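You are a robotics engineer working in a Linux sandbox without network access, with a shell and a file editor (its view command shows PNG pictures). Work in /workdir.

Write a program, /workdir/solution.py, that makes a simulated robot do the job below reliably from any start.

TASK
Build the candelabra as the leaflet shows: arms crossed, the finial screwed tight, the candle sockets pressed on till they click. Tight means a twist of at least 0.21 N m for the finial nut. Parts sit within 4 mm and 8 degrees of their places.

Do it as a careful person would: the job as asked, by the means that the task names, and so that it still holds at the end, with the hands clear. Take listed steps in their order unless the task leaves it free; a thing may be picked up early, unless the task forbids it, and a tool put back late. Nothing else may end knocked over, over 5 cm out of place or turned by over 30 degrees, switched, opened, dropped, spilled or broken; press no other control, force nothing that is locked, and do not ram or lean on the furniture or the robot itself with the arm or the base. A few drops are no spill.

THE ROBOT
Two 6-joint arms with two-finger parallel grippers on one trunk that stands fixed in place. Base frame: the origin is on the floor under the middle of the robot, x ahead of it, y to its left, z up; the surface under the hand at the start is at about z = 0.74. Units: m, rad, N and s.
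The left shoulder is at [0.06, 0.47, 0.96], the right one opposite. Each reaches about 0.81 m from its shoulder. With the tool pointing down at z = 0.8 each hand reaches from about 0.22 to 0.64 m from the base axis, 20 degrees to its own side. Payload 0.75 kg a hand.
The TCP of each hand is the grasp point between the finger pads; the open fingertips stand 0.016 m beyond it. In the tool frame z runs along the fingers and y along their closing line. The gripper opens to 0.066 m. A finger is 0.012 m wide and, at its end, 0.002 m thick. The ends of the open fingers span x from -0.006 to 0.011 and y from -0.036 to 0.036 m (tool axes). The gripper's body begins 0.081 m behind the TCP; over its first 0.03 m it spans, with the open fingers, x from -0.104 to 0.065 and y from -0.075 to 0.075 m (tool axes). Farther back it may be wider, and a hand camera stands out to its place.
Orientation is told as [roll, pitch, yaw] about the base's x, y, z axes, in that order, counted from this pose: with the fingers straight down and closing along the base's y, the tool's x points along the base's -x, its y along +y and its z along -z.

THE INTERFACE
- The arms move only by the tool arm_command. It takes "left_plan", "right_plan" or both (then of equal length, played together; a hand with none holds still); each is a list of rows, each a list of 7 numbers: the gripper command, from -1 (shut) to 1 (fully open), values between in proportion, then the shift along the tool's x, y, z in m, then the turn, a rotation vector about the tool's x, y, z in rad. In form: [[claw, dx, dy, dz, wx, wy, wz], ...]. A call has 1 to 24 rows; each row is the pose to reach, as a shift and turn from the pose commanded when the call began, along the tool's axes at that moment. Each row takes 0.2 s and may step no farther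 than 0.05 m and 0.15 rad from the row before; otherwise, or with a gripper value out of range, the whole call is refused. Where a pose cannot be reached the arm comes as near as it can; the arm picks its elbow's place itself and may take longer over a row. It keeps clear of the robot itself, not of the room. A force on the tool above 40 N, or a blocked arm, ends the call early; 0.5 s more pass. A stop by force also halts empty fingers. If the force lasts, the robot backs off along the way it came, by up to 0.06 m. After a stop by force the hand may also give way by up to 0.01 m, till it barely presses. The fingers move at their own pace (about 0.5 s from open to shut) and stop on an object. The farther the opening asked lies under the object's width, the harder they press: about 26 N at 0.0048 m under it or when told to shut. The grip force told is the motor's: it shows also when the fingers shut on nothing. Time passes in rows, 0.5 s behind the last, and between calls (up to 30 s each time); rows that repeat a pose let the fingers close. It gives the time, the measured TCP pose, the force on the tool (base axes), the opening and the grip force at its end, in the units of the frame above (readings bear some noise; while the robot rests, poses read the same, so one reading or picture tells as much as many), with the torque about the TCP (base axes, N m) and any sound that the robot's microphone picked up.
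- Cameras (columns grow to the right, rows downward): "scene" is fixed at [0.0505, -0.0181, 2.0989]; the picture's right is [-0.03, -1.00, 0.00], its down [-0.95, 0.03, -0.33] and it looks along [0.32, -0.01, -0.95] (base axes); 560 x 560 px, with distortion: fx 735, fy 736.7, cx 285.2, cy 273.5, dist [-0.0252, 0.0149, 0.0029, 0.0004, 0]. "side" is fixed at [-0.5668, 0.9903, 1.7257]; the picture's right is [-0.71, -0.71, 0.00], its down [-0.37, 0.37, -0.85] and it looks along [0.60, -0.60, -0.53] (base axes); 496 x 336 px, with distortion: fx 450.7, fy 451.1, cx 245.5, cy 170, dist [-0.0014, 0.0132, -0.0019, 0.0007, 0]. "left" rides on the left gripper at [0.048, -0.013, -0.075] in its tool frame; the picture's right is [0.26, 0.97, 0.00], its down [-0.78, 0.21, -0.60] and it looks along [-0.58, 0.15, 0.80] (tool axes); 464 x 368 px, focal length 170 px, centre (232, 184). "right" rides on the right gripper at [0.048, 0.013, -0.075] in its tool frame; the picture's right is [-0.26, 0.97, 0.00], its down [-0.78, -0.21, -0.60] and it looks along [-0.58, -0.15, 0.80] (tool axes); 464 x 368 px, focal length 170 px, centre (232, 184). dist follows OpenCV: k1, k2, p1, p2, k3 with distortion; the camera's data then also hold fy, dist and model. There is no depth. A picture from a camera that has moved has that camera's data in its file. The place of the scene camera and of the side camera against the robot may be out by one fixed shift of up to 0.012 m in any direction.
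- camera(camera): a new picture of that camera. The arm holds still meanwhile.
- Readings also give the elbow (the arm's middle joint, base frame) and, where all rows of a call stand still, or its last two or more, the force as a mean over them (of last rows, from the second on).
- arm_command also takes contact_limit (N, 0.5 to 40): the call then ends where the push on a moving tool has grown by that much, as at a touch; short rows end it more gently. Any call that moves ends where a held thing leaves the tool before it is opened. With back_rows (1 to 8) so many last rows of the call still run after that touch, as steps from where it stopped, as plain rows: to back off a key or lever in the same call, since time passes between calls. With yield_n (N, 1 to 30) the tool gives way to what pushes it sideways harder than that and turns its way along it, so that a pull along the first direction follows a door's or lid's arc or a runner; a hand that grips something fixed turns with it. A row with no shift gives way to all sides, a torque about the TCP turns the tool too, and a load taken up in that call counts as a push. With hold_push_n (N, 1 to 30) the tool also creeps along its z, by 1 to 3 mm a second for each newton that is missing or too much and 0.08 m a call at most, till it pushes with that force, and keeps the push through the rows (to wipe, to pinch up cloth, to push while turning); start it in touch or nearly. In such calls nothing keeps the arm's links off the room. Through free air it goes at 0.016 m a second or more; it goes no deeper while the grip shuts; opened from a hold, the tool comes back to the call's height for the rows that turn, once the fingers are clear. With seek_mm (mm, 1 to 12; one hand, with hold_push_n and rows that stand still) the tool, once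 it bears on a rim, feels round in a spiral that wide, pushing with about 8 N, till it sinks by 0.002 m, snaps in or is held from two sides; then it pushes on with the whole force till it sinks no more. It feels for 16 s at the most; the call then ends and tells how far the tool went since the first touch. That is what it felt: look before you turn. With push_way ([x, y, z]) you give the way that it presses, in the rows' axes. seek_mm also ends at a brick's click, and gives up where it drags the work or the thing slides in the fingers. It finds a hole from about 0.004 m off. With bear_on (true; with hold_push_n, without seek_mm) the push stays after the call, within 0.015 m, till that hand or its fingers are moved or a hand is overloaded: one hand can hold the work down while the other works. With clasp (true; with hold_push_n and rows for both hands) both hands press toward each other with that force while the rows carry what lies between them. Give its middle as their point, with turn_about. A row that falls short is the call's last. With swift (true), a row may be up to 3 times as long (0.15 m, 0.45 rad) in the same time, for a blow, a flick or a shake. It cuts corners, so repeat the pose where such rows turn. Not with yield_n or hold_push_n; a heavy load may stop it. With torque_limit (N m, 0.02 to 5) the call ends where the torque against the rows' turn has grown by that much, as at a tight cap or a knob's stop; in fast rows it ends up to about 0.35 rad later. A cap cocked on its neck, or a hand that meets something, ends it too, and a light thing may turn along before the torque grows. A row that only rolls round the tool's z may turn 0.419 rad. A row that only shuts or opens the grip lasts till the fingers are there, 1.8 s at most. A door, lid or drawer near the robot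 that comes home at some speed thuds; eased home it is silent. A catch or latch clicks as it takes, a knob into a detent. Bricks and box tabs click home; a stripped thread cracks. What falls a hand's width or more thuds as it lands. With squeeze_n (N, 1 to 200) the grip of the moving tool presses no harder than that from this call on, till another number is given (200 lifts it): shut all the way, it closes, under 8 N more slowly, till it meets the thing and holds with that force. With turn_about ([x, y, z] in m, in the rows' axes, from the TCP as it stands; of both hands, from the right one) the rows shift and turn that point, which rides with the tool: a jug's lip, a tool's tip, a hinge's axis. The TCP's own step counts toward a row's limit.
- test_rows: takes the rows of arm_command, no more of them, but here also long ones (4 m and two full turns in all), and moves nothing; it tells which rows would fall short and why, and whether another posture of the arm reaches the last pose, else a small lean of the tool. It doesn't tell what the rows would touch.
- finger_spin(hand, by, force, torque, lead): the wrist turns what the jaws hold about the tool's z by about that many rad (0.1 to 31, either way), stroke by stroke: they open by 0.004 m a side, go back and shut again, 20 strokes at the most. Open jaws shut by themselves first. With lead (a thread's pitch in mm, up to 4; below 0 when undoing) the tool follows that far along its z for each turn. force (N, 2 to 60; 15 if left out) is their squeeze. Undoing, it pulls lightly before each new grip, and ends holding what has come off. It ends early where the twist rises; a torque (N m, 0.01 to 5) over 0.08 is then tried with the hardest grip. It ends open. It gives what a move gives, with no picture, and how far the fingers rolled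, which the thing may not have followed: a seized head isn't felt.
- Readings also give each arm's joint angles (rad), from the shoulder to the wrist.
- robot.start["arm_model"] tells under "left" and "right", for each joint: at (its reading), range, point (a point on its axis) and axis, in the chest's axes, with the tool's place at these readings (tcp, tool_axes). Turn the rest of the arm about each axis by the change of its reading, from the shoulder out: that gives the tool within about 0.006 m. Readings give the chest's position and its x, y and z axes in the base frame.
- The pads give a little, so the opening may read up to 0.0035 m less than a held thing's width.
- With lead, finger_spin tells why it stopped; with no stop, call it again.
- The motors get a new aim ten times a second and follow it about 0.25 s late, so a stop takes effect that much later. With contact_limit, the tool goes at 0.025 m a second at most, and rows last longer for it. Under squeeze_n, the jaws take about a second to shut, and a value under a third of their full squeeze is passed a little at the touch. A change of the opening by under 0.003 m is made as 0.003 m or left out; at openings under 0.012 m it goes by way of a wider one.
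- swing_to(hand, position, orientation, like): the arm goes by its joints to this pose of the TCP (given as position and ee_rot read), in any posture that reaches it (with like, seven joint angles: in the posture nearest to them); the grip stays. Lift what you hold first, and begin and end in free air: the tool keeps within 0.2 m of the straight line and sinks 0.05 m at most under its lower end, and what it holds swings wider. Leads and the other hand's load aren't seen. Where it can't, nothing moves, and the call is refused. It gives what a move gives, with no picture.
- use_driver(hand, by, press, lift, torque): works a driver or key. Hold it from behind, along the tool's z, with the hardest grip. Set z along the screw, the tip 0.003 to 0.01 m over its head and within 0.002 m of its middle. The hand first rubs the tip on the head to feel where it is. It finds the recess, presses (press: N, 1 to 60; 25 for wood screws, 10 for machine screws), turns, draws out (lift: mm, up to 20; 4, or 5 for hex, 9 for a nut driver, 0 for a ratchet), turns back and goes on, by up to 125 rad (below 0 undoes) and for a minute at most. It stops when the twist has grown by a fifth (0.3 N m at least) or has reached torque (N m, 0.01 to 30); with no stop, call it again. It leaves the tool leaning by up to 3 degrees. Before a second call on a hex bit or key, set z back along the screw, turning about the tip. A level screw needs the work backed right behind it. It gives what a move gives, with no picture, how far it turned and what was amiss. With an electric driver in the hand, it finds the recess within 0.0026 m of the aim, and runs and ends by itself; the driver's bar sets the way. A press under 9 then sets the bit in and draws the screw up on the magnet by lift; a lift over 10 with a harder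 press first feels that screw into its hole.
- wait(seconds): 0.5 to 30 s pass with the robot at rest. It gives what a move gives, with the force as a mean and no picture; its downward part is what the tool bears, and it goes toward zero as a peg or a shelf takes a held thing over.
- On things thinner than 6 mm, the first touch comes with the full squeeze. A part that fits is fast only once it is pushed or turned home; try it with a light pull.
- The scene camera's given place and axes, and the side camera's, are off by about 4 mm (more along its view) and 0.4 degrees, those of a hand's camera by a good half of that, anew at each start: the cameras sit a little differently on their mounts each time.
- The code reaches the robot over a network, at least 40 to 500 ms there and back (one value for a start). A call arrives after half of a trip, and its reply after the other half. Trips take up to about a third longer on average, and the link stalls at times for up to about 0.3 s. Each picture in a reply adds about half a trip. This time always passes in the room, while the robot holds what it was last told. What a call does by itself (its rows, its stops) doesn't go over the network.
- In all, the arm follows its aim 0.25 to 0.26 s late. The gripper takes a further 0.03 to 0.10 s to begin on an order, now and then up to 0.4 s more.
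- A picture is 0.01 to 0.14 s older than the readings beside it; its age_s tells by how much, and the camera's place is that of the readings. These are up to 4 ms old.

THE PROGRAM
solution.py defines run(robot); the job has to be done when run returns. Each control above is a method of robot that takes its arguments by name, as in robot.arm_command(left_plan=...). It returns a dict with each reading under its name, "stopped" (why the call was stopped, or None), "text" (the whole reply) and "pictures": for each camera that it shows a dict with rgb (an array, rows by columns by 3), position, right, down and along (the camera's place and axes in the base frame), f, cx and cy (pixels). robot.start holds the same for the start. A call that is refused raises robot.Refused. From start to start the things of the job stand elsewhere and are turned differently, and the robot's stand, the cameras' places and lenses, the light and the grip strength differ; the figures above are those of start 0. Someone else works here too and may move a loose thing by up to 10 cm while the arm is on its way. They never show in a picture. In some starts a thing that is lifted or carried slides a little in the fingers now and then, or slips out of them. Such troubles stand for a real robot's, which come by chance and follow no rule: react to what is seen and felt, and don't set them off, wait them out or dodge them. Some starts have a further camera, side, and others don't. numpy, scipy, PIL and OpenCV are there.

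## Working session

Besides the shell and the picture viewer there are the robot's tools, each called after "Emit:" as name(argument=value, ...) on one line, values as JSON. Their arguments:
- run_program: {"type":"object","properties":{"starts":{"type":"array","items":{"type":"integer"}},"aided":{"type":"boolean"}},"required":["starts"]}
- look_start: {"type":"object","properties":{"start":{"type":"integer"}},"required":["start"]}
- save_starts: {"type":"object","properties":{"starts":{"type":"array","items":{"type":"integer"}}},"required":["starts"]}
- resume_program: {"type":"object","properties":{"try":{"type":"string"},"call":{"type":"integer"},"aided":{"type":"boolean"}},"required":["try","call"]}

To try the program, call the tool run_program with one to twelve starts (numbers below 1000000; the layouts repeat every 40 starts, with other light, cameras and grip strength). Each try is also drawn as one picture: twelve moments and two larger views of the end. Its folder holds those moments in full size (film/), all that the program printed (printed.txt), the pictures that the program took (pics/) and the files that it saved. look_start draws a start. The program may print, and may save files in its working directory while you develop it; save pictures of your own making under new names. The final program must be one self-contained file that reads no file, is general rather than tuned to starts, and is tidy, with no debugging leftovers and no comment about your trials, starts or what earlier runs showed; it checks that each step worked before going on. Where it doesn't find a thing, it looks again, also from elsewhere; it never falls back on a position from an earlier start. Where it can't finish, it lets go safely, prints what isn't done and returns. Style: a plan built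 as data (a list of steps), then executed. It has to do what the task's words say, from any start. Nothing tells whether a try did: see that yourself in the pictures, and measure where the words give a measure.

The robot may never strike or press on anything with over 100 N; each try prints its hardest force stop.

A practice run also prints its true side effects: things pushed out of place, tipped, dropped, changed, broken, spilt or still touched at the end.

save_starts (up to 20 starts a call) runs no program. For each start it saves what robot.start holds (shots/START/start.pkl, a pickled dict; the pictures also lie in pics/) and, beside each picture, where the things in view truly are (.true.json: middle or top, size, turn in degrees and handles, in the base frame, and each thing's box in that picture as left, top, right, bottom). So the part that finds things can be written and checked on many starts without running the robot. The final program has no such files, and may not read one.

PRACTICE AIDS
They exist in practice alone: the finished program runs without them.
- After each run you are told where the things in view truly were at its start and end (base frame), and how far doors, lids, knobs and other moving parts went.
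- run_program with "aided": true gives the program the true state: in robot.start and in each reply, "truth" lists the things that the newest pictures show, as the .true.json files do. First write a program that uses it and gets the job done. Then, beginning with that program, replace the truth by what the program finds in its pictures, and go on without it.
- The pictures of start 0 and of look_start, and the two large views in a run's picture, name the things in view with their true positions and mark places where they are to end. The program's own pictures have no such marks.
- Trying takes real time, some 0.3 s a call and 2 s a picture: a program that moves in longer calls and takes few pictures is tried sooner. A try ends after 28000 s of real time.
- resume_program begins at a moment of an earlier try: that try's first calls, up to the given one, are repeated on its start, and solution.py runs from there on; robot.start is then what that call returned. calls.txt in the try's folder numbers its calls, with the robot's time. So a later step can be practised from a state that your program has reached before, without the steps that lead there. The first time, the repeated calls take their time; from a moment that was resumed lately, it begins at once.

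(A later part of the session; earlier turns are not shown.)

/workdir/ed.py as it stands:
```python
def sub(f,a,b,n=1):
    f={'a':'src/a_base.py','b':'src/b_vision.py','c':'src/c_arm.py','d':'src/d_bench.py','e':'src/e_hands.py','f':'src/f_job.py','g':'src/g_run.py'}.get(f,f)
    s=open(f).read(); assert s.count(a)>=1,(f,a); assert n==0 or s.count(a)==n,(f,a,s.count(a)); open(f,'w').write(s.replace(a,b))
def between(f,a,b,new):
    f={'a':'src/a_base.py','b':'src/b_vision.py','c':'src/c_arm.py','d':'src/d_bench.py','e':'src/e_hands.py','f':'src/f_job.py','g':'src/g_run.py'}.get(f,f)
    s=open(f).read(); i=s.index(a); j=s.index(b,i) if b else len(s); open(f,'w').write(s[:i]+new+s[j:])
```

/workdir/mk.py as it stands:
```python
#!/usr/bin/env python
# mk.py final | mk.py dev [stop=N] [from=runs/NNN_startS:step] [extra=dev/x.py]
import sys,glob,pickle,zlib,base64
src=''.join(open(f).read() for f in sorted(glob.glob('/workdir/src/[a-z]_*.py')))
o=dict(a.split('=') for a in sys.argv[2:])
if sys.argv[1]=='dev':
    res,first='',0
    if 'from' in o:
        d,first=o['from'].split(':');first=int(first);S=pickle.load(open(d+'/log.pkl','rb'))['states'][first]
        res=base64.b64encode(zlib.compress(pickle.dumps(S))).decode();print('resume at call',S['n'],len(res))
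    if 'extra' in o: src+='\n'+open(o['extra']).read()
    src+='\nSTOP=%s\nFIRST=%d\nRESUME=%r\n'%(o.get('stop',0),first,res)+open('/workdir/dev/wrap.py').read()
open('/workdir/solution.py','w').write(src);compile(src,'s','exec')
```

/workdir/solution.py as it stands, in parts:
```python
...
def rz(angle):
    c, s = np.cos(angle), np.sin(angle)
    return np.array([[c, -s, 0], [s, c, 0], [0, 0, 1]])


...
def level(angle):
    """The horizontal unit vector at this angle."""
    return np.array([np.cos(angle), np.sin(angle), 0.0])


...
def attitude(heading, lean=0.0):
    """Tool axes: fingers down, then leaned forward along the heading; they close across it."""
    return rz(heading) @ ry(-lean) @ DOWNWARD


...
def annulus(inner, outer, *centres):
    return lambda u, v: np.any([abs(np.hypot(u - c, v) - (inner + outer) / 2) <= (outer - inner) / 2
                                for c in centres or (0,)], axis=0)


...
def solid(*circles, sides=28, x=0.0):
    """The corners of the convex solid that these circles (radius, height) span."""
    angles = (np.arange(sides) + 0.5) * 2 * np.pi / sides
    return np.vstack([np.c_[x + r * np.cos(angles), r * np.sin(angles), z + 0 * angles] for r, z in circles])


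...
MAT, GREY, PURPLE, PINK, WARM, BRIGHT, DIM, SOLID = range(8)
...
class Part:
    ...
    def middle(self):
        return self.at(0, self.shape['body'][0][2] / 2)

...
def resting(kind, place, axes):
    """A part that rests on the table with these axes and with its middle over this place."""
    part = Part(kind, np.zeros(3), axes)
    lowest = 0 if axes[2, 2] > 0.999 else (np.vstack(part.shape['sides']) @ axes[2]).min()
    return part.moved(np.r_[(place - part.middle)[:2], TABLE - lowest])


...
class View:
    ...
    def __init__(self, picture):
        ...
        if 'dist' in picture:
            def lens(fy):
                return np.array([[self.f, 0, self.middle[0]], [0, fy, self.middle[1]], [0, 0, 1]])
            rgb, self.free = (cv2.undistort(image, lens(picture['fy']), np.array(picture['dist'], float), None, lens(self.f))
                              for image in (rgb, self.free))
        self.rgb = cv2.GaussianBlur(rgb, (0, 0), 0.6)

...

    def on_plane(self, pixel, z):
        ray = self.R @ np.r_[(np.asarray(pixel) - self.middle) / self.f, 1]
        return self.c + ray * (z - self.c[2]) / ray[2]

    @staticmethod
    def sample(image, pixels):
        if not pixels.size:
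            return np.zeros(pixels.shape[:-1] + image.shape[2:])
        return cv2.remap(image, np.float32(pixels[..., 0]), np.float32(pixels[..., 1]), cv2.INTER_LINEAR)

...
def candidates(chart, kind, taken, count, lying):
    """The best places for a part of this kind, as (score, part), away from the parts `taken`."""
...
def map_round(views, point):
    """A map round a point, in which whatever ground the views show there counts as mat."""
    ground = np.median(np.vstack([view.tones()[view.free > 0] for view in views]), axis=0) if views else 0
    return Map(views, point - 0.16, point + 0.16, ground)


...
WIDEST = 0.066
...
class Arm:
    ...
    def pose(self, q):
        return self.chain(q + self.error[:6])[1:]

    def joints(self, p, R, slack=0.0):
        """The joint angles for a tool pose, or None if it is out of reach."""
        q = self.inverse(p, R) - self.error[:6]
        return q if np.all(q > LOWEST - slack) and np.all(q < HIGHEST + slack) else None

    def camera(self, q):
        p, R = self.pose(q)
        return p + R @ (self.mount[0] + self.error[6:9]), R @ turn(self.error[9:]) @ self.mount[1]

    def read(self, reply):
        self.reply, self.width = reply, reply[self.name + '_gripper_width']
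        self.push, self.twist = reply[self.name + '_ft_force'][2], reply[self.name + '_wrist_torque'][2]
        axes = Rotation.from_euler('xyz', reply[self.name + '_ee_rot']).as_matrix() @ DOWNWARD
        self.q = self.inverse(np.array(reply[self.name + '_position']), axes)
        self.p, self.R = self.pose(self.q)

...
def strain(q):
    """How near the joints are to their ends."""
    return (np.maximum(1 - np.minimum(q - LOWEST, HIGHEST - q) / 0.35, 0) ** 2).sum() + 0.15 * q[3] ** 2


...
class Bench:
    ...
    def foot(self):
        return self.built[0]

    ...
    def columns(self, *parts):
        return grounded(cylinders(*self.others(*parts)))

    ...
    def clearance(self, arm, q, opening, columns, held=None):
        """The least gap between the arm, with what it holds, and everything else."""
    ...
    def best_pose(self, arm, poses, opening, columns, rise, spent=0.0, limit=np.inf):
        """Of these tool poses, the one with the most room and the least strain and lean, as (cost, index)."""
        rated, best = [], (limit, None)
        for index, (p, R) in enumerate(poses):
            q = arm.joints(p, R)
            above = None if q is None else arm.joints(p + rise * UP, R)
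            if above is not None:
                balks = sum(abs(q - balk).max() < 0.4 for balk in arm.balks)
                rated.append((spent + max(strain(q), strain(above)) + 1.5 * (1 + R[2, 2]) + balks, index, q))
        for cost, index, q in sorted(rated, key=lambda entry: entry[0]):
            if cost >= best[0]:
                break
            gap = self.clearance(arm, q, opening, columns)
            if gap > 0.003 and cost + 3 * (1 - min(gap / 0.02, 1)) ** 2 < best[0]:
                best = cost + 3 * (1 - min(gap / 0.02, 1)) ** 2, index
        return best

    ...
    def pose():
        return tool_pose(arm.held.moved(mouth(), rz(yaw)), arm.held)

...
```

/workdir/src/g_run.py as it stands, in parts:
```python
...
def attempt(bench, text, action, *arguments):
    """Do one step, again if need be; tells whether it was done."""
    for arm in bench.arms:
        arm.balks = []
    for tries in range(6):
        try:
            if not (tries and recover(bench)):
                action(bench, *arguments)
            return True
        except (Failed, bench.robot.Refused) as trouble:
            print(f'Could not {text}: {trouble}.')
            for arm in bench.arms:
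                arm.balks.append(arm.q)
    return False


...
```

```bash
cd /workdir; sed -n 301,570p src/b_vision.py
```

```text
class Map:
    """What several views show on level planes over a rectangle of the table."""
    CELL = 0.002

    def __init__(self, views, low, high, backdrop=0):
        self.x, self.y = (np.arange(low[k], high[k], self.CELL) for k in (0, 1))
        self.views = [(view, view.colours(backdrop)) for view in views]
        self.backdrop, self.layers = backdrop, {}

    def layer(self, height):
        if height not in self.layers:
            points = np.stack(np.broadcast_arrays(self.x[:, None], self.y[None, :], TABLE + height), axis=-1)
            total, weights = 0, 1e-6
            for view, colours in self.views:
                pixels, distance = view.project(points), np.linalg.norm(points - view.c, axis=-1)
                steep = ramp((view.c[2] - TABLE - height) / distance, 0.5, 0.9)
                weight = np.float32(view.sample(view.free, pixels) * steep ** 2 * (view.f / distance / 500) ** 2)[..., None]
                total = total + weight * np.dstack([view.sample(colours[..., k:k + 4], pixels) for k in (0, 4)])
                weights = weights + weight
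            self.layers[height] = total / np.maximum(weights, 0.02)
        return self.layers[height]

    def score(self, zones, period=None):
        """For each cell: how well a part with these zones fits there (0 to 1), and its best yaw."""
        grid = np.arange(-64, 65) * self.CELL
        best, yaws = np.zeros((2, len(self.x), len(self.y)), np.float32)
        for yaw in np.arange(0, period, 0.07) if period else [0.0]:
            u, v, _ = np.moveaxis(np.stack(np.broadcast_arrays(grid[:, None], grid[None, :], 0), axis=-1) @ rz(yaw), 2, 0)
            score = 1
            for tone, height, region in zones:
                kernel = np.float32(region(u, v))
                trim = 64 - np.abs(np.argwhere(kernel) - 64).max()
                kernel = kernel[trim:129 - trim, trim:129 - trim]
                score = score * cv2.filter2D(np.ascontiguousarray(self.layer(height)[..., tone]), -1,
                                             kernel / kernel.sum(), borderType=cv2.BORDER_CONSTANT)
            yaws[score > best] = yaw
            best = np.maximum(best, score)
        return cv2.GaussianBlur(best, (0, 0), 0.8), yaws

    def point(self, cell):
        return np.array([self.x[cell[0]], self.y[cell[1]], TABLE])

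    def covered(self, part, margin):
        return np.any([np.hypot(self.x[:, None] - x, self.y[None, :] - y) < radius + margin
                       for x, y, radius, _, _ in cylinders(part)], axis=0)


def cylinders(*parts):
    """Upright cylinders (x, y, radius, bottom, top) that enclose the parts."""
    found = []
    for part in parts:
        for x, radius, height in part.shape['body']:
            if part.upright:
                found.append((*part.at(x)[:2], radius, part.p[2], part.p[2] + height))
            else:
                found += [(*p[:2], radius, p[2] - radius, p[2] + radius)
                          for p in (part.at(x, z) for z in np.linspace(0.008, height - 0.008, 5))]
    return np.array(found).reshape(-1, 5)


@functools.cache
def surface(kind):
    """Points on the bottom and top edges of a part's body."""
    return np.vstack([solid((radius, 0), (radius, height), sides=6, x=x) for x, radius, height in KINDS[kind]['body']])


def unhidden(points, eye, parts):
    """Which of the points are seen from the eye past these parts."""
    x, y, radius, bottom, top = cylinders(*parts).T[:, :, None]
    ray = eye - points
    first, last = (np.clip((z - points[:, 2]) / np.maximum(ray[:, 2], 1e-4), 0, 1) for z in (bottom, top))
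    x, y = x - points[:, 0], y - points[:, 1]
    nearest = np.clip((x * ray[:, 0] + y * ray[:, 1]) / (ray[:, 0] ** 2 + ray[:, 1] ** 2), first, last)
    inside = np.hypot(x - nearest * ray[:, 0], y - nearest * ray[:, 1]) < radius + 0.001
    return ~np.any(inside & (last > first + 0.005), axis=0)


def edges(parts, view, others):
    """The points of the parts' edges that the view shows, and the edges' directions there."""
    found = []
    for part in parts:
        points, along = part.outline(view)
        seen = view.sample(view.free, view.project(points)[None])[0] > 0.99
        seen &= unhidden(points, view.c, [other for other in (*parts, *others) if other is not part])
        found.append((points[seen], along[seen]))
    return [np.vstack(column) for column in zip(*found)]


def edge_profiles(parts, views, freedom, others, span):
    """For the points of the parts' edges: how many pixels each freedom moves them across the edge, the contrast at
    offsets of up to `span` pixels (by default as far as the freedom takes them), and how sharp they can be."""
    seen, rough = [], parts[0].shape.get('rough', 0.0003)
    for view in views:
        points, along = edges(parts, view, others)
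        if len(points) >= 8:
            pixels = view.project(points)
            tangent = view.project(points + 1e-4 * along) - pixels
            tangent /= np.linalg.norm(tangent, axis=1, keepdims=True) + 1e-12
            normal = tangent[:, ::-1] * [1, -1]
            shifted = [view.project(points + 0.01 * (f[:3] + np.cross(f[3:], points - parts[0].p))) for f in freedom]
            seen.append((view, pixels, tangent, normal, ((np.array(shifted) - pixels) * normal).sum(axis=2).T / 0.01,
                         np.hypot(0.5, rough * view.f / np.linalg.norm(points - view.c, axis=1))))
    if not seen:
        return None
    slope, blur = (np.concatenate([entry[k] for entry in seen]) for k in (4, 5))
    span = span or np.clip(np.ceil(1.6 * np.linalg.norm(slope, axis=1).max()), 2, 24)
    offsets, strengths = np.arange(-span - 1, span + 1.01, 0.5), []
    for view, pixels, tangent, normal, _, _ in seen:
        across = pixels[:, None] + offsets[None, :, None] * normal[:, None]
        profile = sum(view.sample(view.rgb, across + k * tangent[:, None]) for k in (-1, 0, 1)) / 3
        light = profile.mean(axis=2, keepdims=True)
        profile = light + 2.2 * (profile - light)
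        strengths.append(np.linalg.norm(profile[:, 2:] - profile[:, :-2], axis=2) / (light.mean(axis=1) + 25))
    return slope, np.vstack(strengths), offsets[1:-1], blur


def fit(parts, views, freedom, others=()):
    """Move the parts as one along `freedom` (rows of a shift and a turn, each as large as it may be off) until their
    edges lie on those of the pictures. Gives the share of the edges that this confirms."""
    freedom, moved, support = np.array(freedom, float), 0, 0.0
    for span in (None, 2.0, 2.0, 1.5):
        profiles = edge_profiles(parts, views, freedom, others, span)
        if profiles is None:
            return 0.0
        slope, strength, offsets, blur = profiles
        rows = np.arange(len(slope))
        if span is None:
            count = (61, 41, 17, 9, 5, 5)[len(freedom) - 1]
            guesses = np.array(list(itertools.product(np.linspace(-1.5, 1.5, count), repeat=len(freedom))))
            cells = np.rint((guesses @ slope.T - offsets[0]) / 0.5).astype(int) + 1
            merit = np.pad(strength / (strength + 0.15), ((0, 0), (1, 1)))[rows, np.clip(cells, 0, len(offsets) + 1)]
            step = guesses[np.argmax(merit.mean(axis=1) - 0.004 * (guesses ** 2).sum(axis=1))]
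        else:
            inner = strength[:, 1:-1]
            peaks = inner * ((inner >= strength[:, :-2]) & (inner > strength[:, 2:]))
            k = np.argmax(peaks * np.exp(-(offsets[1:-1] / span) ** 2), axis=1) + 1
            before, peak, after = strength[rows, k - 1], peaks[rows, k - 1], strength[rows, k + 1]
            error = offsets[k] + 0.25 * (after - before) / np.maximum(2 * peak - before - after, 1e-6) * (peak > 0)
            trust, step = ramp(peak, 0.02, 0.12), np.zeros(len(freedom))
            for _ in range(4):
                weight = trust / (1 + ((error - slope @ step) / blur) ** 2) / 2
                step = np.linalg.solve(slope.T * weight @ slope + np.eye(len(freedom)),
                                       slope.T * weight @ error - moved)
            support = np.mean(ramp(peak, 0.02, 0.06) * (abs(error - slope @ step) < 1.6 * blur))
        moved = moved + step
        pivot, shift, twist = parts[0].p, (step @ freedom)[:3], turn((step @ freedom)[3:])
        for part in parts:
            part.p, part.R = pivot + shift + twist @ (part.p - pivot), twist @ part.R
    return support


def shifts(*sizes):
    return [np.r_[size * axis, 0, 0, 0] for size, axis in zip(sizes, np.eye(3))]


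def turning(axis, size, about=(0, 0, 0)):
    """The freedom to turn about an axis through the point `about`, counted from the part's origin."""
    return np.r_[np.cross(about, axis), axis] * size


def sliding(part, shift):
    """The freedom of a part that rests on the table."""
    freedom = shifts(shift, shift)
    if 'period' in part.shape:
        freedom.append(turning(UP, 12 * shift))
    elif abs(part.R[2, 2]) < 0.9:
        freedom.append(turning(UP, 2.5 * shift / part.shape['body'][0][2], part.middle - part.p))
    return freedom


def tumbling(part, shift):
    """The freedom of a part that may lie anyhow."""
    points = surface(part.kind) @ part.R.T + part.p - part.middle
    return np.array(shifts(shift, shift, shift) + [
        turning(axis, shift / np.linalg.norm(np.cross(points, axis), axis=1).mean(), part.middle - part.p)
        for axis in part.R.T[:2 + ('period' in part.shape)]])


def candidates(chart, kind, taken, count, lying):
    """The best places for a part of this kind, as (score, part), away from the parts `taken`."""
    shape, found = KINDS[kind], []
    score, yaws = chart.score(shape['fallen'], 2 * np.pi) if lying else chart.score(shape['zones'], shape.get('period'))
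    for part in taken:
        score[chart.covered(part, 0.008)] = 0
    for _ in range(count):
        cell = np.unravel_index(np.argmax(score), score.shape)
        part = resting(kind, chart.point(cell), tipped(kind, yaws[cell], np.pi / 2 * lying))
        found.append((float(score[cell]), part))
        score[chart.covered(part, 0.008)] = 0
    return found


def map_round(views, point):
    """A map round a point, in which whatever ground the views show there counts as mat."""
    ground = np.median(np.vstack([view.tones()[view.free > 0] for view in views]), axis=0) if views else 0
    return Map(views, point - 0.16, point + 0.16, ground)


def agreement(part, views, others):
    """How well a part's edges and tone are confirmed by the views that show it, allowing each its own small error."""
    supports = [fit([part.moved(part.p)], [view], shifts(0.001, 0.001), others) for view in views]
    tint = sum(view.tint(part) for view in views) / max(len(views), 1)
    return sum(supports) / max(np.count_nonzero(supports), 1 + (len(views) > 1)) * ramp(tint, 0.1, 0.45)


def sunk(part, others):
    """Whether a part would lie inside the foot or the rack."""
    core = part.middle + 0.6 * (part.p + surface(part.kind) @ part.R.T - part.middle)
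    return gaps(core, cylinders(*(other for other in others if other.kind in ('foot', 'rod', 'rack')))).min() < -0.002


def identify(views, guess, others):
    """The pose in which a part near the guess agrees best with the views, as (support, part). If none of those on the
    bare table does, it may be propped up on something."""
    rated, kind, dice = [], guess.kind, np.random.default_rng(0)
    for tilt in (0, *guess.shape.get('tilts', ())):
        step = guess.shape.get('period', np.pi / 6) if 0 < tilt < np.pi else 6
        for yaw in bearing(guess.R @ hinge(kind)) - bearing(hinge(kind)) + np.arange(0, 6, step):
            part = resting(kind, guess.middle, tipped(kind, yaw, tilt))
            fit([part], views, sliding(part, 0.005), others)
            fit([part], views, sliding(part, 0.0015), others)
            rated.append((agreement(part, views, others), part))
    for _ in range(80) if len(views) > 1 and max(support for support, _ in rated) < 0.65 else ():
        rated.sort(key=lambda entry: -entry[0])
        part = rated[min(dice.integers(5), len(rated) - 1)][1]
        freedom = tumbling(part, 0.01)
        leap = dice.normal(size=len(freedom)) @ freedom
        part = part.moved(part.p + leap[:3], turn(leap[3:]) @ part.R)
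        part.p[2] = max(part.p[2], resting(kind, part.middle, part.R).p[2])
        for freedom in (shifts(0.008, 0.008, 0.008), tumbling(part, 0.003), tumbling(part, 0.0015)):
            fit([part], views, freedom, others)
        if part.p[2] > resting(kind, part.middle, part.R).p[2] - 0.004 and not sunk(part, others):
            rated.append((agreement(part, views, others) - 0.1, part))
    return max(((support * (not sunk(part, others)), part) for support, part in rated), key=lambda entry: entry[0])


def detect(views, kinds, taken=()):
    """Find one part for each entry of `kinds`, lying as it comes in the kit, as far as the views show them."""
    chart, found, small = Map(views, *WITHIN_REACH), [], []
    for kind in KINDS:
        count = kinds.count(kind)
        for score, part in candidates(chart, kind, [*taken, *found], count + 10, kind == 'finial') if count else ():
            if score > 0.2:
                part.score = score * fit([part], views, sliding(part, 0.002))
                small.append(part)
        if kind in ('foot', 'rack', 'arm'):
            found += sorted(small, key=lambda part: -part.score)[:count]
            small = []
    spots = []
    for part in small:
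        spot = next((s for s in spots if apart(s[0].middle, part.middle) < 0.02), None)
        spots.append([part]) if spot is None else spot.append(part)
    wanted = [kind for kind in kinds if kind not in ('foot', 'rack', 'arm')]
    choice = [[max((p for p in spot if p.kind == kind), key=lambda p: p.score, default=None) for spot in spots]
              for kind in wanted]
    if spots and wanted:
        merit = [[part.score if part else 0 for part in row] for row in choice]
        found += [choice[i][j] for i, j in zip(*linear_sum_assignment(merit, maximize=True)) if choice[i][j]]
    return [part for part in found if part.score > 0.1]
```

```bash
cd /workdir; ./mk.py final; python - <<'E'
import ast,re,collections
src=open('solution.py').read(); t=ast.parse(src)
words=collections.Counter(re.findall(r'[A-Za-z_]\w*',re.sub(r'#.*','',src)))
names=set()
for n in ast.walk(t):
    if isinstance(n,(ast.FunctionDef,ast.ClassDef)): names.add(n.name)
    if isinstance(n,ast.Name) and isinstance(n.ctx,ast.Store): names.add(n.id)
    if isinstance(n,ast.Attribute) and isinstance(n.ctx,ast.Store): names.add(n.attr)
print('once:',[n for n in names if words[n]<2])
# unused locals/args
for f in ast.walk(t):
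    if isinstance(f,ast.FunctionDef):
        loads={n.id for n in ast.walk(f) if isinstance(n,ast.Name) and isinstance(n.ctx,ast.Load)}
        st={n.id for n in ast.walk(f) if isinstance(n,ast.Name) and isinstance(n.ctx,ast.Store)}|{a.arg for a in f.args.args}
        u=st-loads-{'_','self'}
        if u: print(f.name,u)
L=src.splitlines(); print(len(L),len(src))
for i,l in enumerate(L):
    if len(l)>120: print(i+1,len(l),l)
E
```

```text
once: ['on_plane']
2209 110439
132 123 BENDS = [[(0.016, 0.005, 0.0285 - r)] + [(0.0705 + r * np.sin(a), 0.005, 0.0285 - r * np.cos(a)) for a in np.arange(5) / 3]
173 122                    tilts=(np.pi / 2,), sides=[solid((0.0158, 0), (0.0158, 0.013))], soles=[(0.0158, 0, 0), (0.006, 0, 0)],
190 130                    zones=[*[(SOLID, z, annulus(0, 0.007)) for z in (0.055, 0.02, 0.089)], (BRIGHT, 0.089, annulus(0.004, 0.009))],
289 125             rgb, self.free = (cv2.undistort(image, lens(picture['fy']), np.array(picture['dist'], float), None, lens(self.f))
388 124                 weight = np.float32(view.sample(view.free, pixels) * steep ** 2 * (view.f / distance / 500) ** 2)[..., None]
399 122             u, v, _ = np.moveaxis(np.stack(np.broadcast_arrays(grid[:, None], grid[None, :], 0), axis=-1) @ rz(yaw), 2, 0)
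649 123 BODY = np.array([((-0.025, 0.025), (-0.077, 0.077), (-0.102, -0.078)), ((0.025, 0.065), (-0.028, 0.028), (-0.102, -0.081)),
1123 125                 q = next((q for q in poses if not self.built or self.clearance(arm, q, WIDEST, self.columns()) > 0.02), None)
1229 125         """Likely places for the missing parts, as (part, backdrop): as seen from above, from the hands, then on the foot."""
1265 126         places = [part for score, part in candidates(map_round(views, guess.middle), guess.kind, others, 2, not guess.upright)
1283 123             q = arm.joints(np.r_[(point - (0.025 + lean * 0.1) * level(heading))[:2], top + rise], attitude(heading, lean))
1439 123             rated += [(cost, resting(part.kind, point, R)) for cost, point in zip(costs[room > 0.012], grid[room > 0.012])]
1655 124         if above is not None and min(bench.clearance(arm, joints, opening, columns, held) for joints in (q, above)) > 0.014:
1656 122             return strain(q) + 3 * (1 - gap / 0.02) ** 2 + sum(abs(above - balk).max() < 0.4 for balk in arm.balks), place
1774 125         parts = [part for part in bench.loose if part.kind not in ('rack', 'candle') and part not in stay and hindered(part)]
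```

```bash
cd /workdir; grep -ln on_plane *.py dev/*.py | head; python - <<'E'
from ed import *
sub('b',"""BENDS = [[(0.016, 0.005, 0.0285 - r)] + [(0.0705 + r * np.sin(a), 0.005, 0.0285 - r * np.cos(a)) for a in np.arange(5) / 3]
         for r in (0.019, 0.0275)]
""","""BENDS = [[(0.016, 0.005, 0.0285 - r)]
         + [(0.0705 + r * np.sin(a), 0.005, 0.0285 - r * np.cos(a)) for a in np.arange(5) / 3] for r in (0.019, 0.0275)]
""")
sub('b',"""                   tilts=(np.pi / 2,), sides=[solid((0.0158, 0), (0.0158, 0.013))], soles=[(0.0158, 0, 0), (0.006, 0, 0)],
""","""                   tilts=(np.pi / 2,), sides=[solid((0.0158, 0), (0.0158, 0.013))],
                   soles=[(0.0158, 0, 0), (0.006, 0, 0)],
""")
sub('b',"""                   zones=[*[(SOLID, z, annulus(0, 0.007)) for z in (0.055, 0.02, 0.089)], (BRIGHT, 0.089, annulus(0.004, 0.009))],
""","""                   zones=[*[(SOLID, z, annulus(0, 0.007)) for z in (0.055, 0.02, 0.089)],
                          (BRIGHT, 0.089, annulus(0.004, 0.009))],
""")
sub('b',"""            def lens(fy):
                return np.array([[self.f, 0, self.middle[0]], [0, fy, self.middle[1]], [0, 0, 1]])
            rgb, self.free = (cv2.undistort(image, lens(picture['fy']), np.array(picture['dist'], float), None, lens(self.f))
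                              for image in (rgb, self.free))
""","""            real, ideal = (np.array([[self.f, 0, self.middle[0]], [0, fy, self.middle[1]], [0, 0, 1]])
                           for fy in (picture['fy'], self.f))
            rgb, self.free = (cv2.undistort(image, real, np.array(picture['dist'], float), None, ideal)
                              for image in (rgb, self.free))
""")
sub('b',"""    def on_plane(self, pixel, z):
        ray = self.R @ np.r_[(np.asarray(pixel) - self.middle) / self.f, 1]
        return self.c + ray * (z - self.c[2]) / ray[2]

""","")
sub('b',"""                weight = np.float32(view.sample(view.free, pixels) * steep ** 2 * (view.f / distance / 500) ** 2)[..., None]
""","""                sharp = (steep * view.f / distance / 500) ** 2
                weight = np.float32(view.sample(view.free, pixels) * sharp)[..., None]
""")
sub('b',"""        grid = np.arange(-64, 65) * self.CELL
        best, yaws = np.zeros((2, len(self.x), len(self.y)), np.float32)
        for yaw in np.arange(0, period, 0.07) if period else [0.0]:
            u, v, _ = np.moveaxis(np.stack(np.broadcast_arrays(grid[:, None], grid[None, :], 0), axis=-1) @ rz(yaw), 2, 0)
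""","""        steps = np.arange(-64, 65) * self.CELL
        grid = np.stack(np.broadcast_arrays(steps[:, None], steps[None, :], 0), axis=-1)
        best, yaws = np.zeros((2, len(self.x), len(self.y)), np.float32)
        for yaw in np.arange(0, period, 0.07) if period else [0.0]:
            u, v, _ = np.moveaxis(grid @ rz(yaw), 2, 0)
""")
sub('c',"""BODY = np.array([((-0.025, 0.025), (-0.077, 0.077), (-0.102, -0.078)), ((0.025, 0.065), (-0.028, 0.028), (-0.102, -0.081)),
                 ((-0.12, -0.04), (-0.026, 0.026), (-0.14, -0.093)), ((-0.04, 0.04), (-0.04, 0.04), (-0.22, -0.102))])
""","""BODY = np.array([((-0.025, 0.025), (-0.077, 0.077), (-0.102, -0.078)),
                 ((0.025, 0.065), (-0.028, 0.028), (-0.102, -0.081)),
                 ((-0.12, -0.04), (-0.026, 0.026), (-0.14, -0.093)),
                 ((-0.04, 0.04), (-0.04, 0.04), (-0.22, -0.102))])
""")
sub('d',"""                q = next((q for q in poses if not self.built or self.clearance(arm, q, WIDEST, self.columns()) > 0.02), None)
                if q is not None:
""","""                free = (q for q in poses if not self.built or self.clearance(arm, q, WIDEST, self.columns()) > 0.02)
                if (q := next(free, None)) is not None:
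""")
sub('d',"""Likely places for the missing parts, as (part, backdrop): as seen from above, from the hands, then on the foot.""",
"""Likely places for the missing parts, as (part, backdrop): from above, from the hands, then on the foot.""")
sub('d',"""        places = [part for score, part in candidates(map_round(views, guess.middle), guess.kind, others, 2, not guess.upright)
                  if score""","""        chart = map_round(views, guess.middle)
        places = [part for score, part in candidates(chart, guess.kind, others, 2, not guess.upright)
                  if score""")
sub('d',"""            q = arm.joints(np.r_[(point - (0.025 + lean * 0.1) * level(heading))[:2], top + rise], attitude(heading, lean))
""","""            x, y, _ = point - (0.025 + lean * 0.1) * level(heading)
            q = arm.joints(np.array([x, y, top + rise]), attitude(heading, lean))
""")
sub('d',"""            rated += [(cost, resting(part.kind, point, R)) for cost, point in zip(costs[room > 0.012], grid[room > 0.012])]
""","""            rated += [(costs[k], resting(part.kind, grid[k], R)) for k in np.flatnonzero(room > 0.012)]
""")
sub('e',"""        if above is not None and min(bench.clearance(arm, joints, opening, columns, held) for joints in (q, above)) > 0.014:
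            return strain(q) + 3 * (1 - gap / 0.02) ** 2 + sum(abs(above - balk).max() < 0.4 for balk in arm.balks), place
""","""        if above is not None and all(bench.clearance(arm, end, opening, columns, held) > 0.014 for end in (q, above)):
            return strain(q) + 3 * (1 - gap / 0.02) ** 2 + arm.balked(above), place
""")
sub('d',"""                balks = sum(abs(q - balk).max() < 0.4 for balk in arm.balks)
                rated.append((spent + max(strain(q), strain(above)) + 1.5 * (1 + R[2, 2]) + balks, index, q))
""","""                rated.append((spent + max(strain(q), strain(above)) + 1.5 * (1 + R[2, 2]) + arm.balked(q), index, q))
""")
sub('c',"""    def camera(self, q):
        p, R = self.pose(q)
""","""    def balked(self, q):
        \"\"\"How often the present step has failed in a posture like this one.\"\"\"
        return sum(abs(q - balk).max() < 0.4 for balk in self.balks)

    def camera(self, q):
        p, R = self.pose(q)
""")
sub('f',"""        parts = [part for part in bench.loose if part.kind not in ('rack', 'candle') and part not in stay and hindered(part)]
""","""        parts = [part for part in bench.loose
                 if part.kind not in ('rack', 'candle') and part not in stay and hindered(part)]
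""")
E
./mk.py final; awk 'length>120' solution.py; cat dev/wrap.py
```

```text
solution.py


# ======== development wrapper
import pickle, os, sys, time, traceback, base64, zlib
np.set_printoptions(precision=4, suppress=True, linewidth=200)
VERBOSE = False
D = dict(views=[], fits=[], calls=[], states={}, notes=[])
NAME = {'foot': 'candelabra foot', 'arm': 'candelabra arm', 'ring': 'drip ring', 'spacer': 'gem spacer', 'finial': 'finial nut',
        'purple bead': 'faceted bead', 'pink bead': 'faceted bead', 'candle': 'taper candle'}
class Spy:
    def __init__(s, robot, n): s.r = robot; s.start = robot.start; s.Refused = robot.Refused; s.n = n; s.t = 0; s.truth = None; s.rgb = None
    def __getattr__(s, name):
        f = getattr(s.r, name)
        def g(**kw):
            s.n += 1
            r = f(**kw); s.t = r.get('time', s.t); s.truth = r.get('truth', s.truth)
            if name == 'camera': s.pic = r['pictures'][kw['camera']]; s.rgb = s.pic['rgb']
            else:
                extra = [l[:260] for l in r['text'].split('\n') if not l.startswith(('left_', 'right_', 'chest', 'time')) and 'joints allow' not in l and l.strip()]
                if name != 'test_rows' and (r.get('stopped') or 'heard' in r['text'] or 'short' in r['text']): say('  !', name, extra)
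            return r
        return g
LINES = []
def say(*a): LINES.append(' '.join(map(str, ['[%d %.0fs]' % (ROBOT.n, ROBOT.t), *a])))
def snap(parts): return [(p.kind, p.p.copy(), p.R.copy()) for p in parts]
def wrap_look(cls):
    old = cls.look
    def look(self):
        v = old(self); v.id = len(D['views'])
        D['views'].append(dict(rgb=ROBOT.rgb, given=getattr(self, 'given', None) and (self.given.c, self.given.R), pic={k: x for k, x in ROBOT.pic.items() if k != 'rgb'}, c=v.c, R=v.R, q=v.q, f=v.f, h=getattr(self, 'name', 'scene'), width=getattr(self, 'width', 0), truth=ROBOT.truth,
                               n=ROBOT.n, by=sys._getframe(1).f_code.co_name, error=self.error.copy()))
        return v
    cls.look = look
wrap_look(Arm); wrap_look(Overhead)
_fit = fit
def fit(parts, views, freedom, others=()):
    by = sys._getframe(1).f_code.co_name; before = snap(parts)
    s = _fit(parts, views, freedom, others)
    if by not in ('detect', 'sightings', 'identify', '<genexpr>', 'agreement', '<listcomp>', 'find_due', 'guesses'):
        D['fits'].append(dict(view=views[0].id, by=by, before=before, after=snap(parts), support=s, others=snap(others)))
        if by == 'gone' and s > .62: pass
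        elif VERBOSE or s < .45 or by != 'locate' or parts[0].kind != 'foot': say('   fit', len(D['fits']) - 1, by, parts[0].kind, 'sup %.2f' % s, 'd', ((parts[0].p - before[0][1]) * 1e3).round(1), np.degrees(turn_of(parts[0].R @ before[0][2].T)).round(1))
    return s
_send = Arm.send
def send(self, aims, **kw):
    try: _send(self, aims, **kw)
    finally: D['calls'].append(dict(n=ROBOT.n, h=self.name, by=sys._getframe(1).f_code.co_name, aim=self.aim.copy(), q=self.q.copy(), F=self.reply[self.name + '_ft_force'], M=self.reply[self.name + '_wrist_torque'], w=self.width, gf=self.reply[self.name + '_gripper_force']))
Arm.send = send
_sink = Arm.sink
def sink(self, offset, z):
    a = self.p + self.R @ offset; r = _sink(self, offset, z)
    say('   sink from', a, 'to', self.p + self.R @ offset, 'want %.4f' % z, 'F', self.reply[self.name + '_ft_force']); return r
Arm.sink = sink
_identify = identify
def identify(views, guess, others):
    s, p = _identify(views, guess, others)
    if views:
        D['fits'].append(dict(view=views[0].id, views=[v.id for v in views], by='identify', before=snap([guess]), after=snap([p]), support=s, others=snap(others)))
    say('   fit', len(D['fits']) - 1, 'identify', p.kind, len(views), 'views sup %.2f' % s, p.middle, 'tilt %.0f' % np.degrees(np.arccos(p.R[2, 2])), 'yaw %.0f' % np.degrees(bearing(p.R[:, 2]))); return s, p
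_scan = Bench.search
def scan(self, *a):
    _scan(self, *a); say('  scan', [(p.kind[:4], *(p.p[:2] * 1e3).round().astype(int).tolist(), round(float(getattr(p, 'score', 0)), 2)) + (() if p.upright else ('lying',)) for p in self.built[:1] + self.loose])
Bench.search = scan
_pull = pull_clear
def pull_clear(bench, part):
    say('  pull', part.kind, part.middle); r = _pull(bench, part); say('  pulled', r); return r
_pick = pick_up
def pick_up(bench, move):
    say('  pick', move.part.kind, move.part.p[:2], move.arm.name, 'cost %.2f lean %.2f' % (move.cost, np.arccos(-tool_pose(move.part.moved(move.part.p, move.axes), move.held)[1][2, 2])), '->', move.goal and move.goal.p)
    _pick(bench, move); a = move.arm
    say('  held', (a.held.p * 1e3).round(1), 'w', a.width, 'gf', a.reply[a.name + '_gripper_force'])
def state(bench):
    return dict(n=ROBOT.n, arms=[(a.error, a.mount, a.aim, a.aim is a.rest, a.opening, a.held and snap([a.held])[0], a.lag) for a in bench.arms], overhead=(bench.overhead.error, bench.overhead.given.c, bench.overhead.given.R),
                loose=snap(bench.loose), built=snap(bench.built), rest={k: v for k, v in bench.__dict__.items() if k in ('reserved',)}, backdrop=None,
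                mat=None if bench.mat is None else np.packbits(bench.mat))
def restore(robot, S):
    class R0: pass
    r0 = R0(); r0.start = dict(robot.start)
    if 'left_position' not in r0.start: r0.start.update(robot.wait(seconds=0.5))
    r0.start['pictures'] = {k: robot.camera(camera=k)['pictures'][k] for k in ('left', 'right', 'scene')}
    bench = Bench(r0); bench.robot = bench.overhead.robot = robot
    for a, (e, m, aim, rest, o, h, lag) in zip(bench.arms, S['arms']):
        a.robot = robot; a.error, a.mount, a.aim, a.opening, a.held = e, m, a.rest if rest else aim, o, h and Part(*h); a.read(a.reply)
    bench.overhead.error = S['overhead'][0]
    bench.loose = [Part(*p) for p in S['loose']]; bench.built = [Part(*p) for p in S['built']]; bench.__dict__.update(S['rest'])
    ch = Map([], *AREA); sh = len(ch.x), len(ch.y)
    bench.mat = np.unpackbits(S['mat'])[:sh[0] * sh[1]].reshape(sh) > 0
    bench.clutter = [(np.ones((1, 1)), 0)]; bench.ground = None
    return bench
_run = run
def run(robot):
    global ROBOT, Bench
    S = pickle.loads(zlib.decompress(base64.b64decode(RESUME))) if RESUME else None
    ROBOT = Spy(robot, S['n'] if S else 0); t0 = time.time()
    for k, (text, action, *args) in enumerate(PLAN):
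        def step(bench, *a, action=action, text=text, k=k):
            if k not in D['states']: D['states'][k] = state(bench); D['states'][k]['maps'] = [(np.float16(f), t) for f, t in bench.clutter], None if bench.ground is None else np.float16(bench.ground)
            say('== step', k, text, 'real %.0f' % (time.time() - t0))
            return action(bench, *a)
        PLAN[k] = (text, step, *args)
    if STOP: del PLAN[STOP:]
    if S:
        del PLAN[:FIRST]
        b = restore(ROBOT, S); b.clutter = [(np.float32(f), t) for f, t in S['maps'][0]]; b.ground = np.float32(S['maps'][1])
        Bench = lambda robot: b
    global print
    print = say
    try: _run(ROBOT)
    except Failed: pass
    except Exception: say('FAILED ' + traceback.format_exc()[-900:])
    finally:
        del print
        open('printed_full.txt', 'w').write('\n'.join(LINES))
        print('\n'.join([l[:900 if 'File' in l else 150] for l in LINES if 'FAILED' in l or 'Could not' in l or 'is built' in l or ('!' in l and 'snap' not in l and 'torque grew' not in l) or 'N m' in l][-14:] + [l for l in LINES if '== step' in l][-1:]))
        print('end real %.0f' % (time.time() - t0)); pickle.dump(D, open('log.pkl', 'wb'))
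```

```bash
cd /workdir; python - <<'E'
from ed import *
sub('g',"""        except (Failed, bench.robot.Refused) as trouble:
""","""        except (Failed, bench.robot.Refused, LookupError, ValueError) as trouble:
""")
E
./mk.py dev
```

```text
(no output)
```

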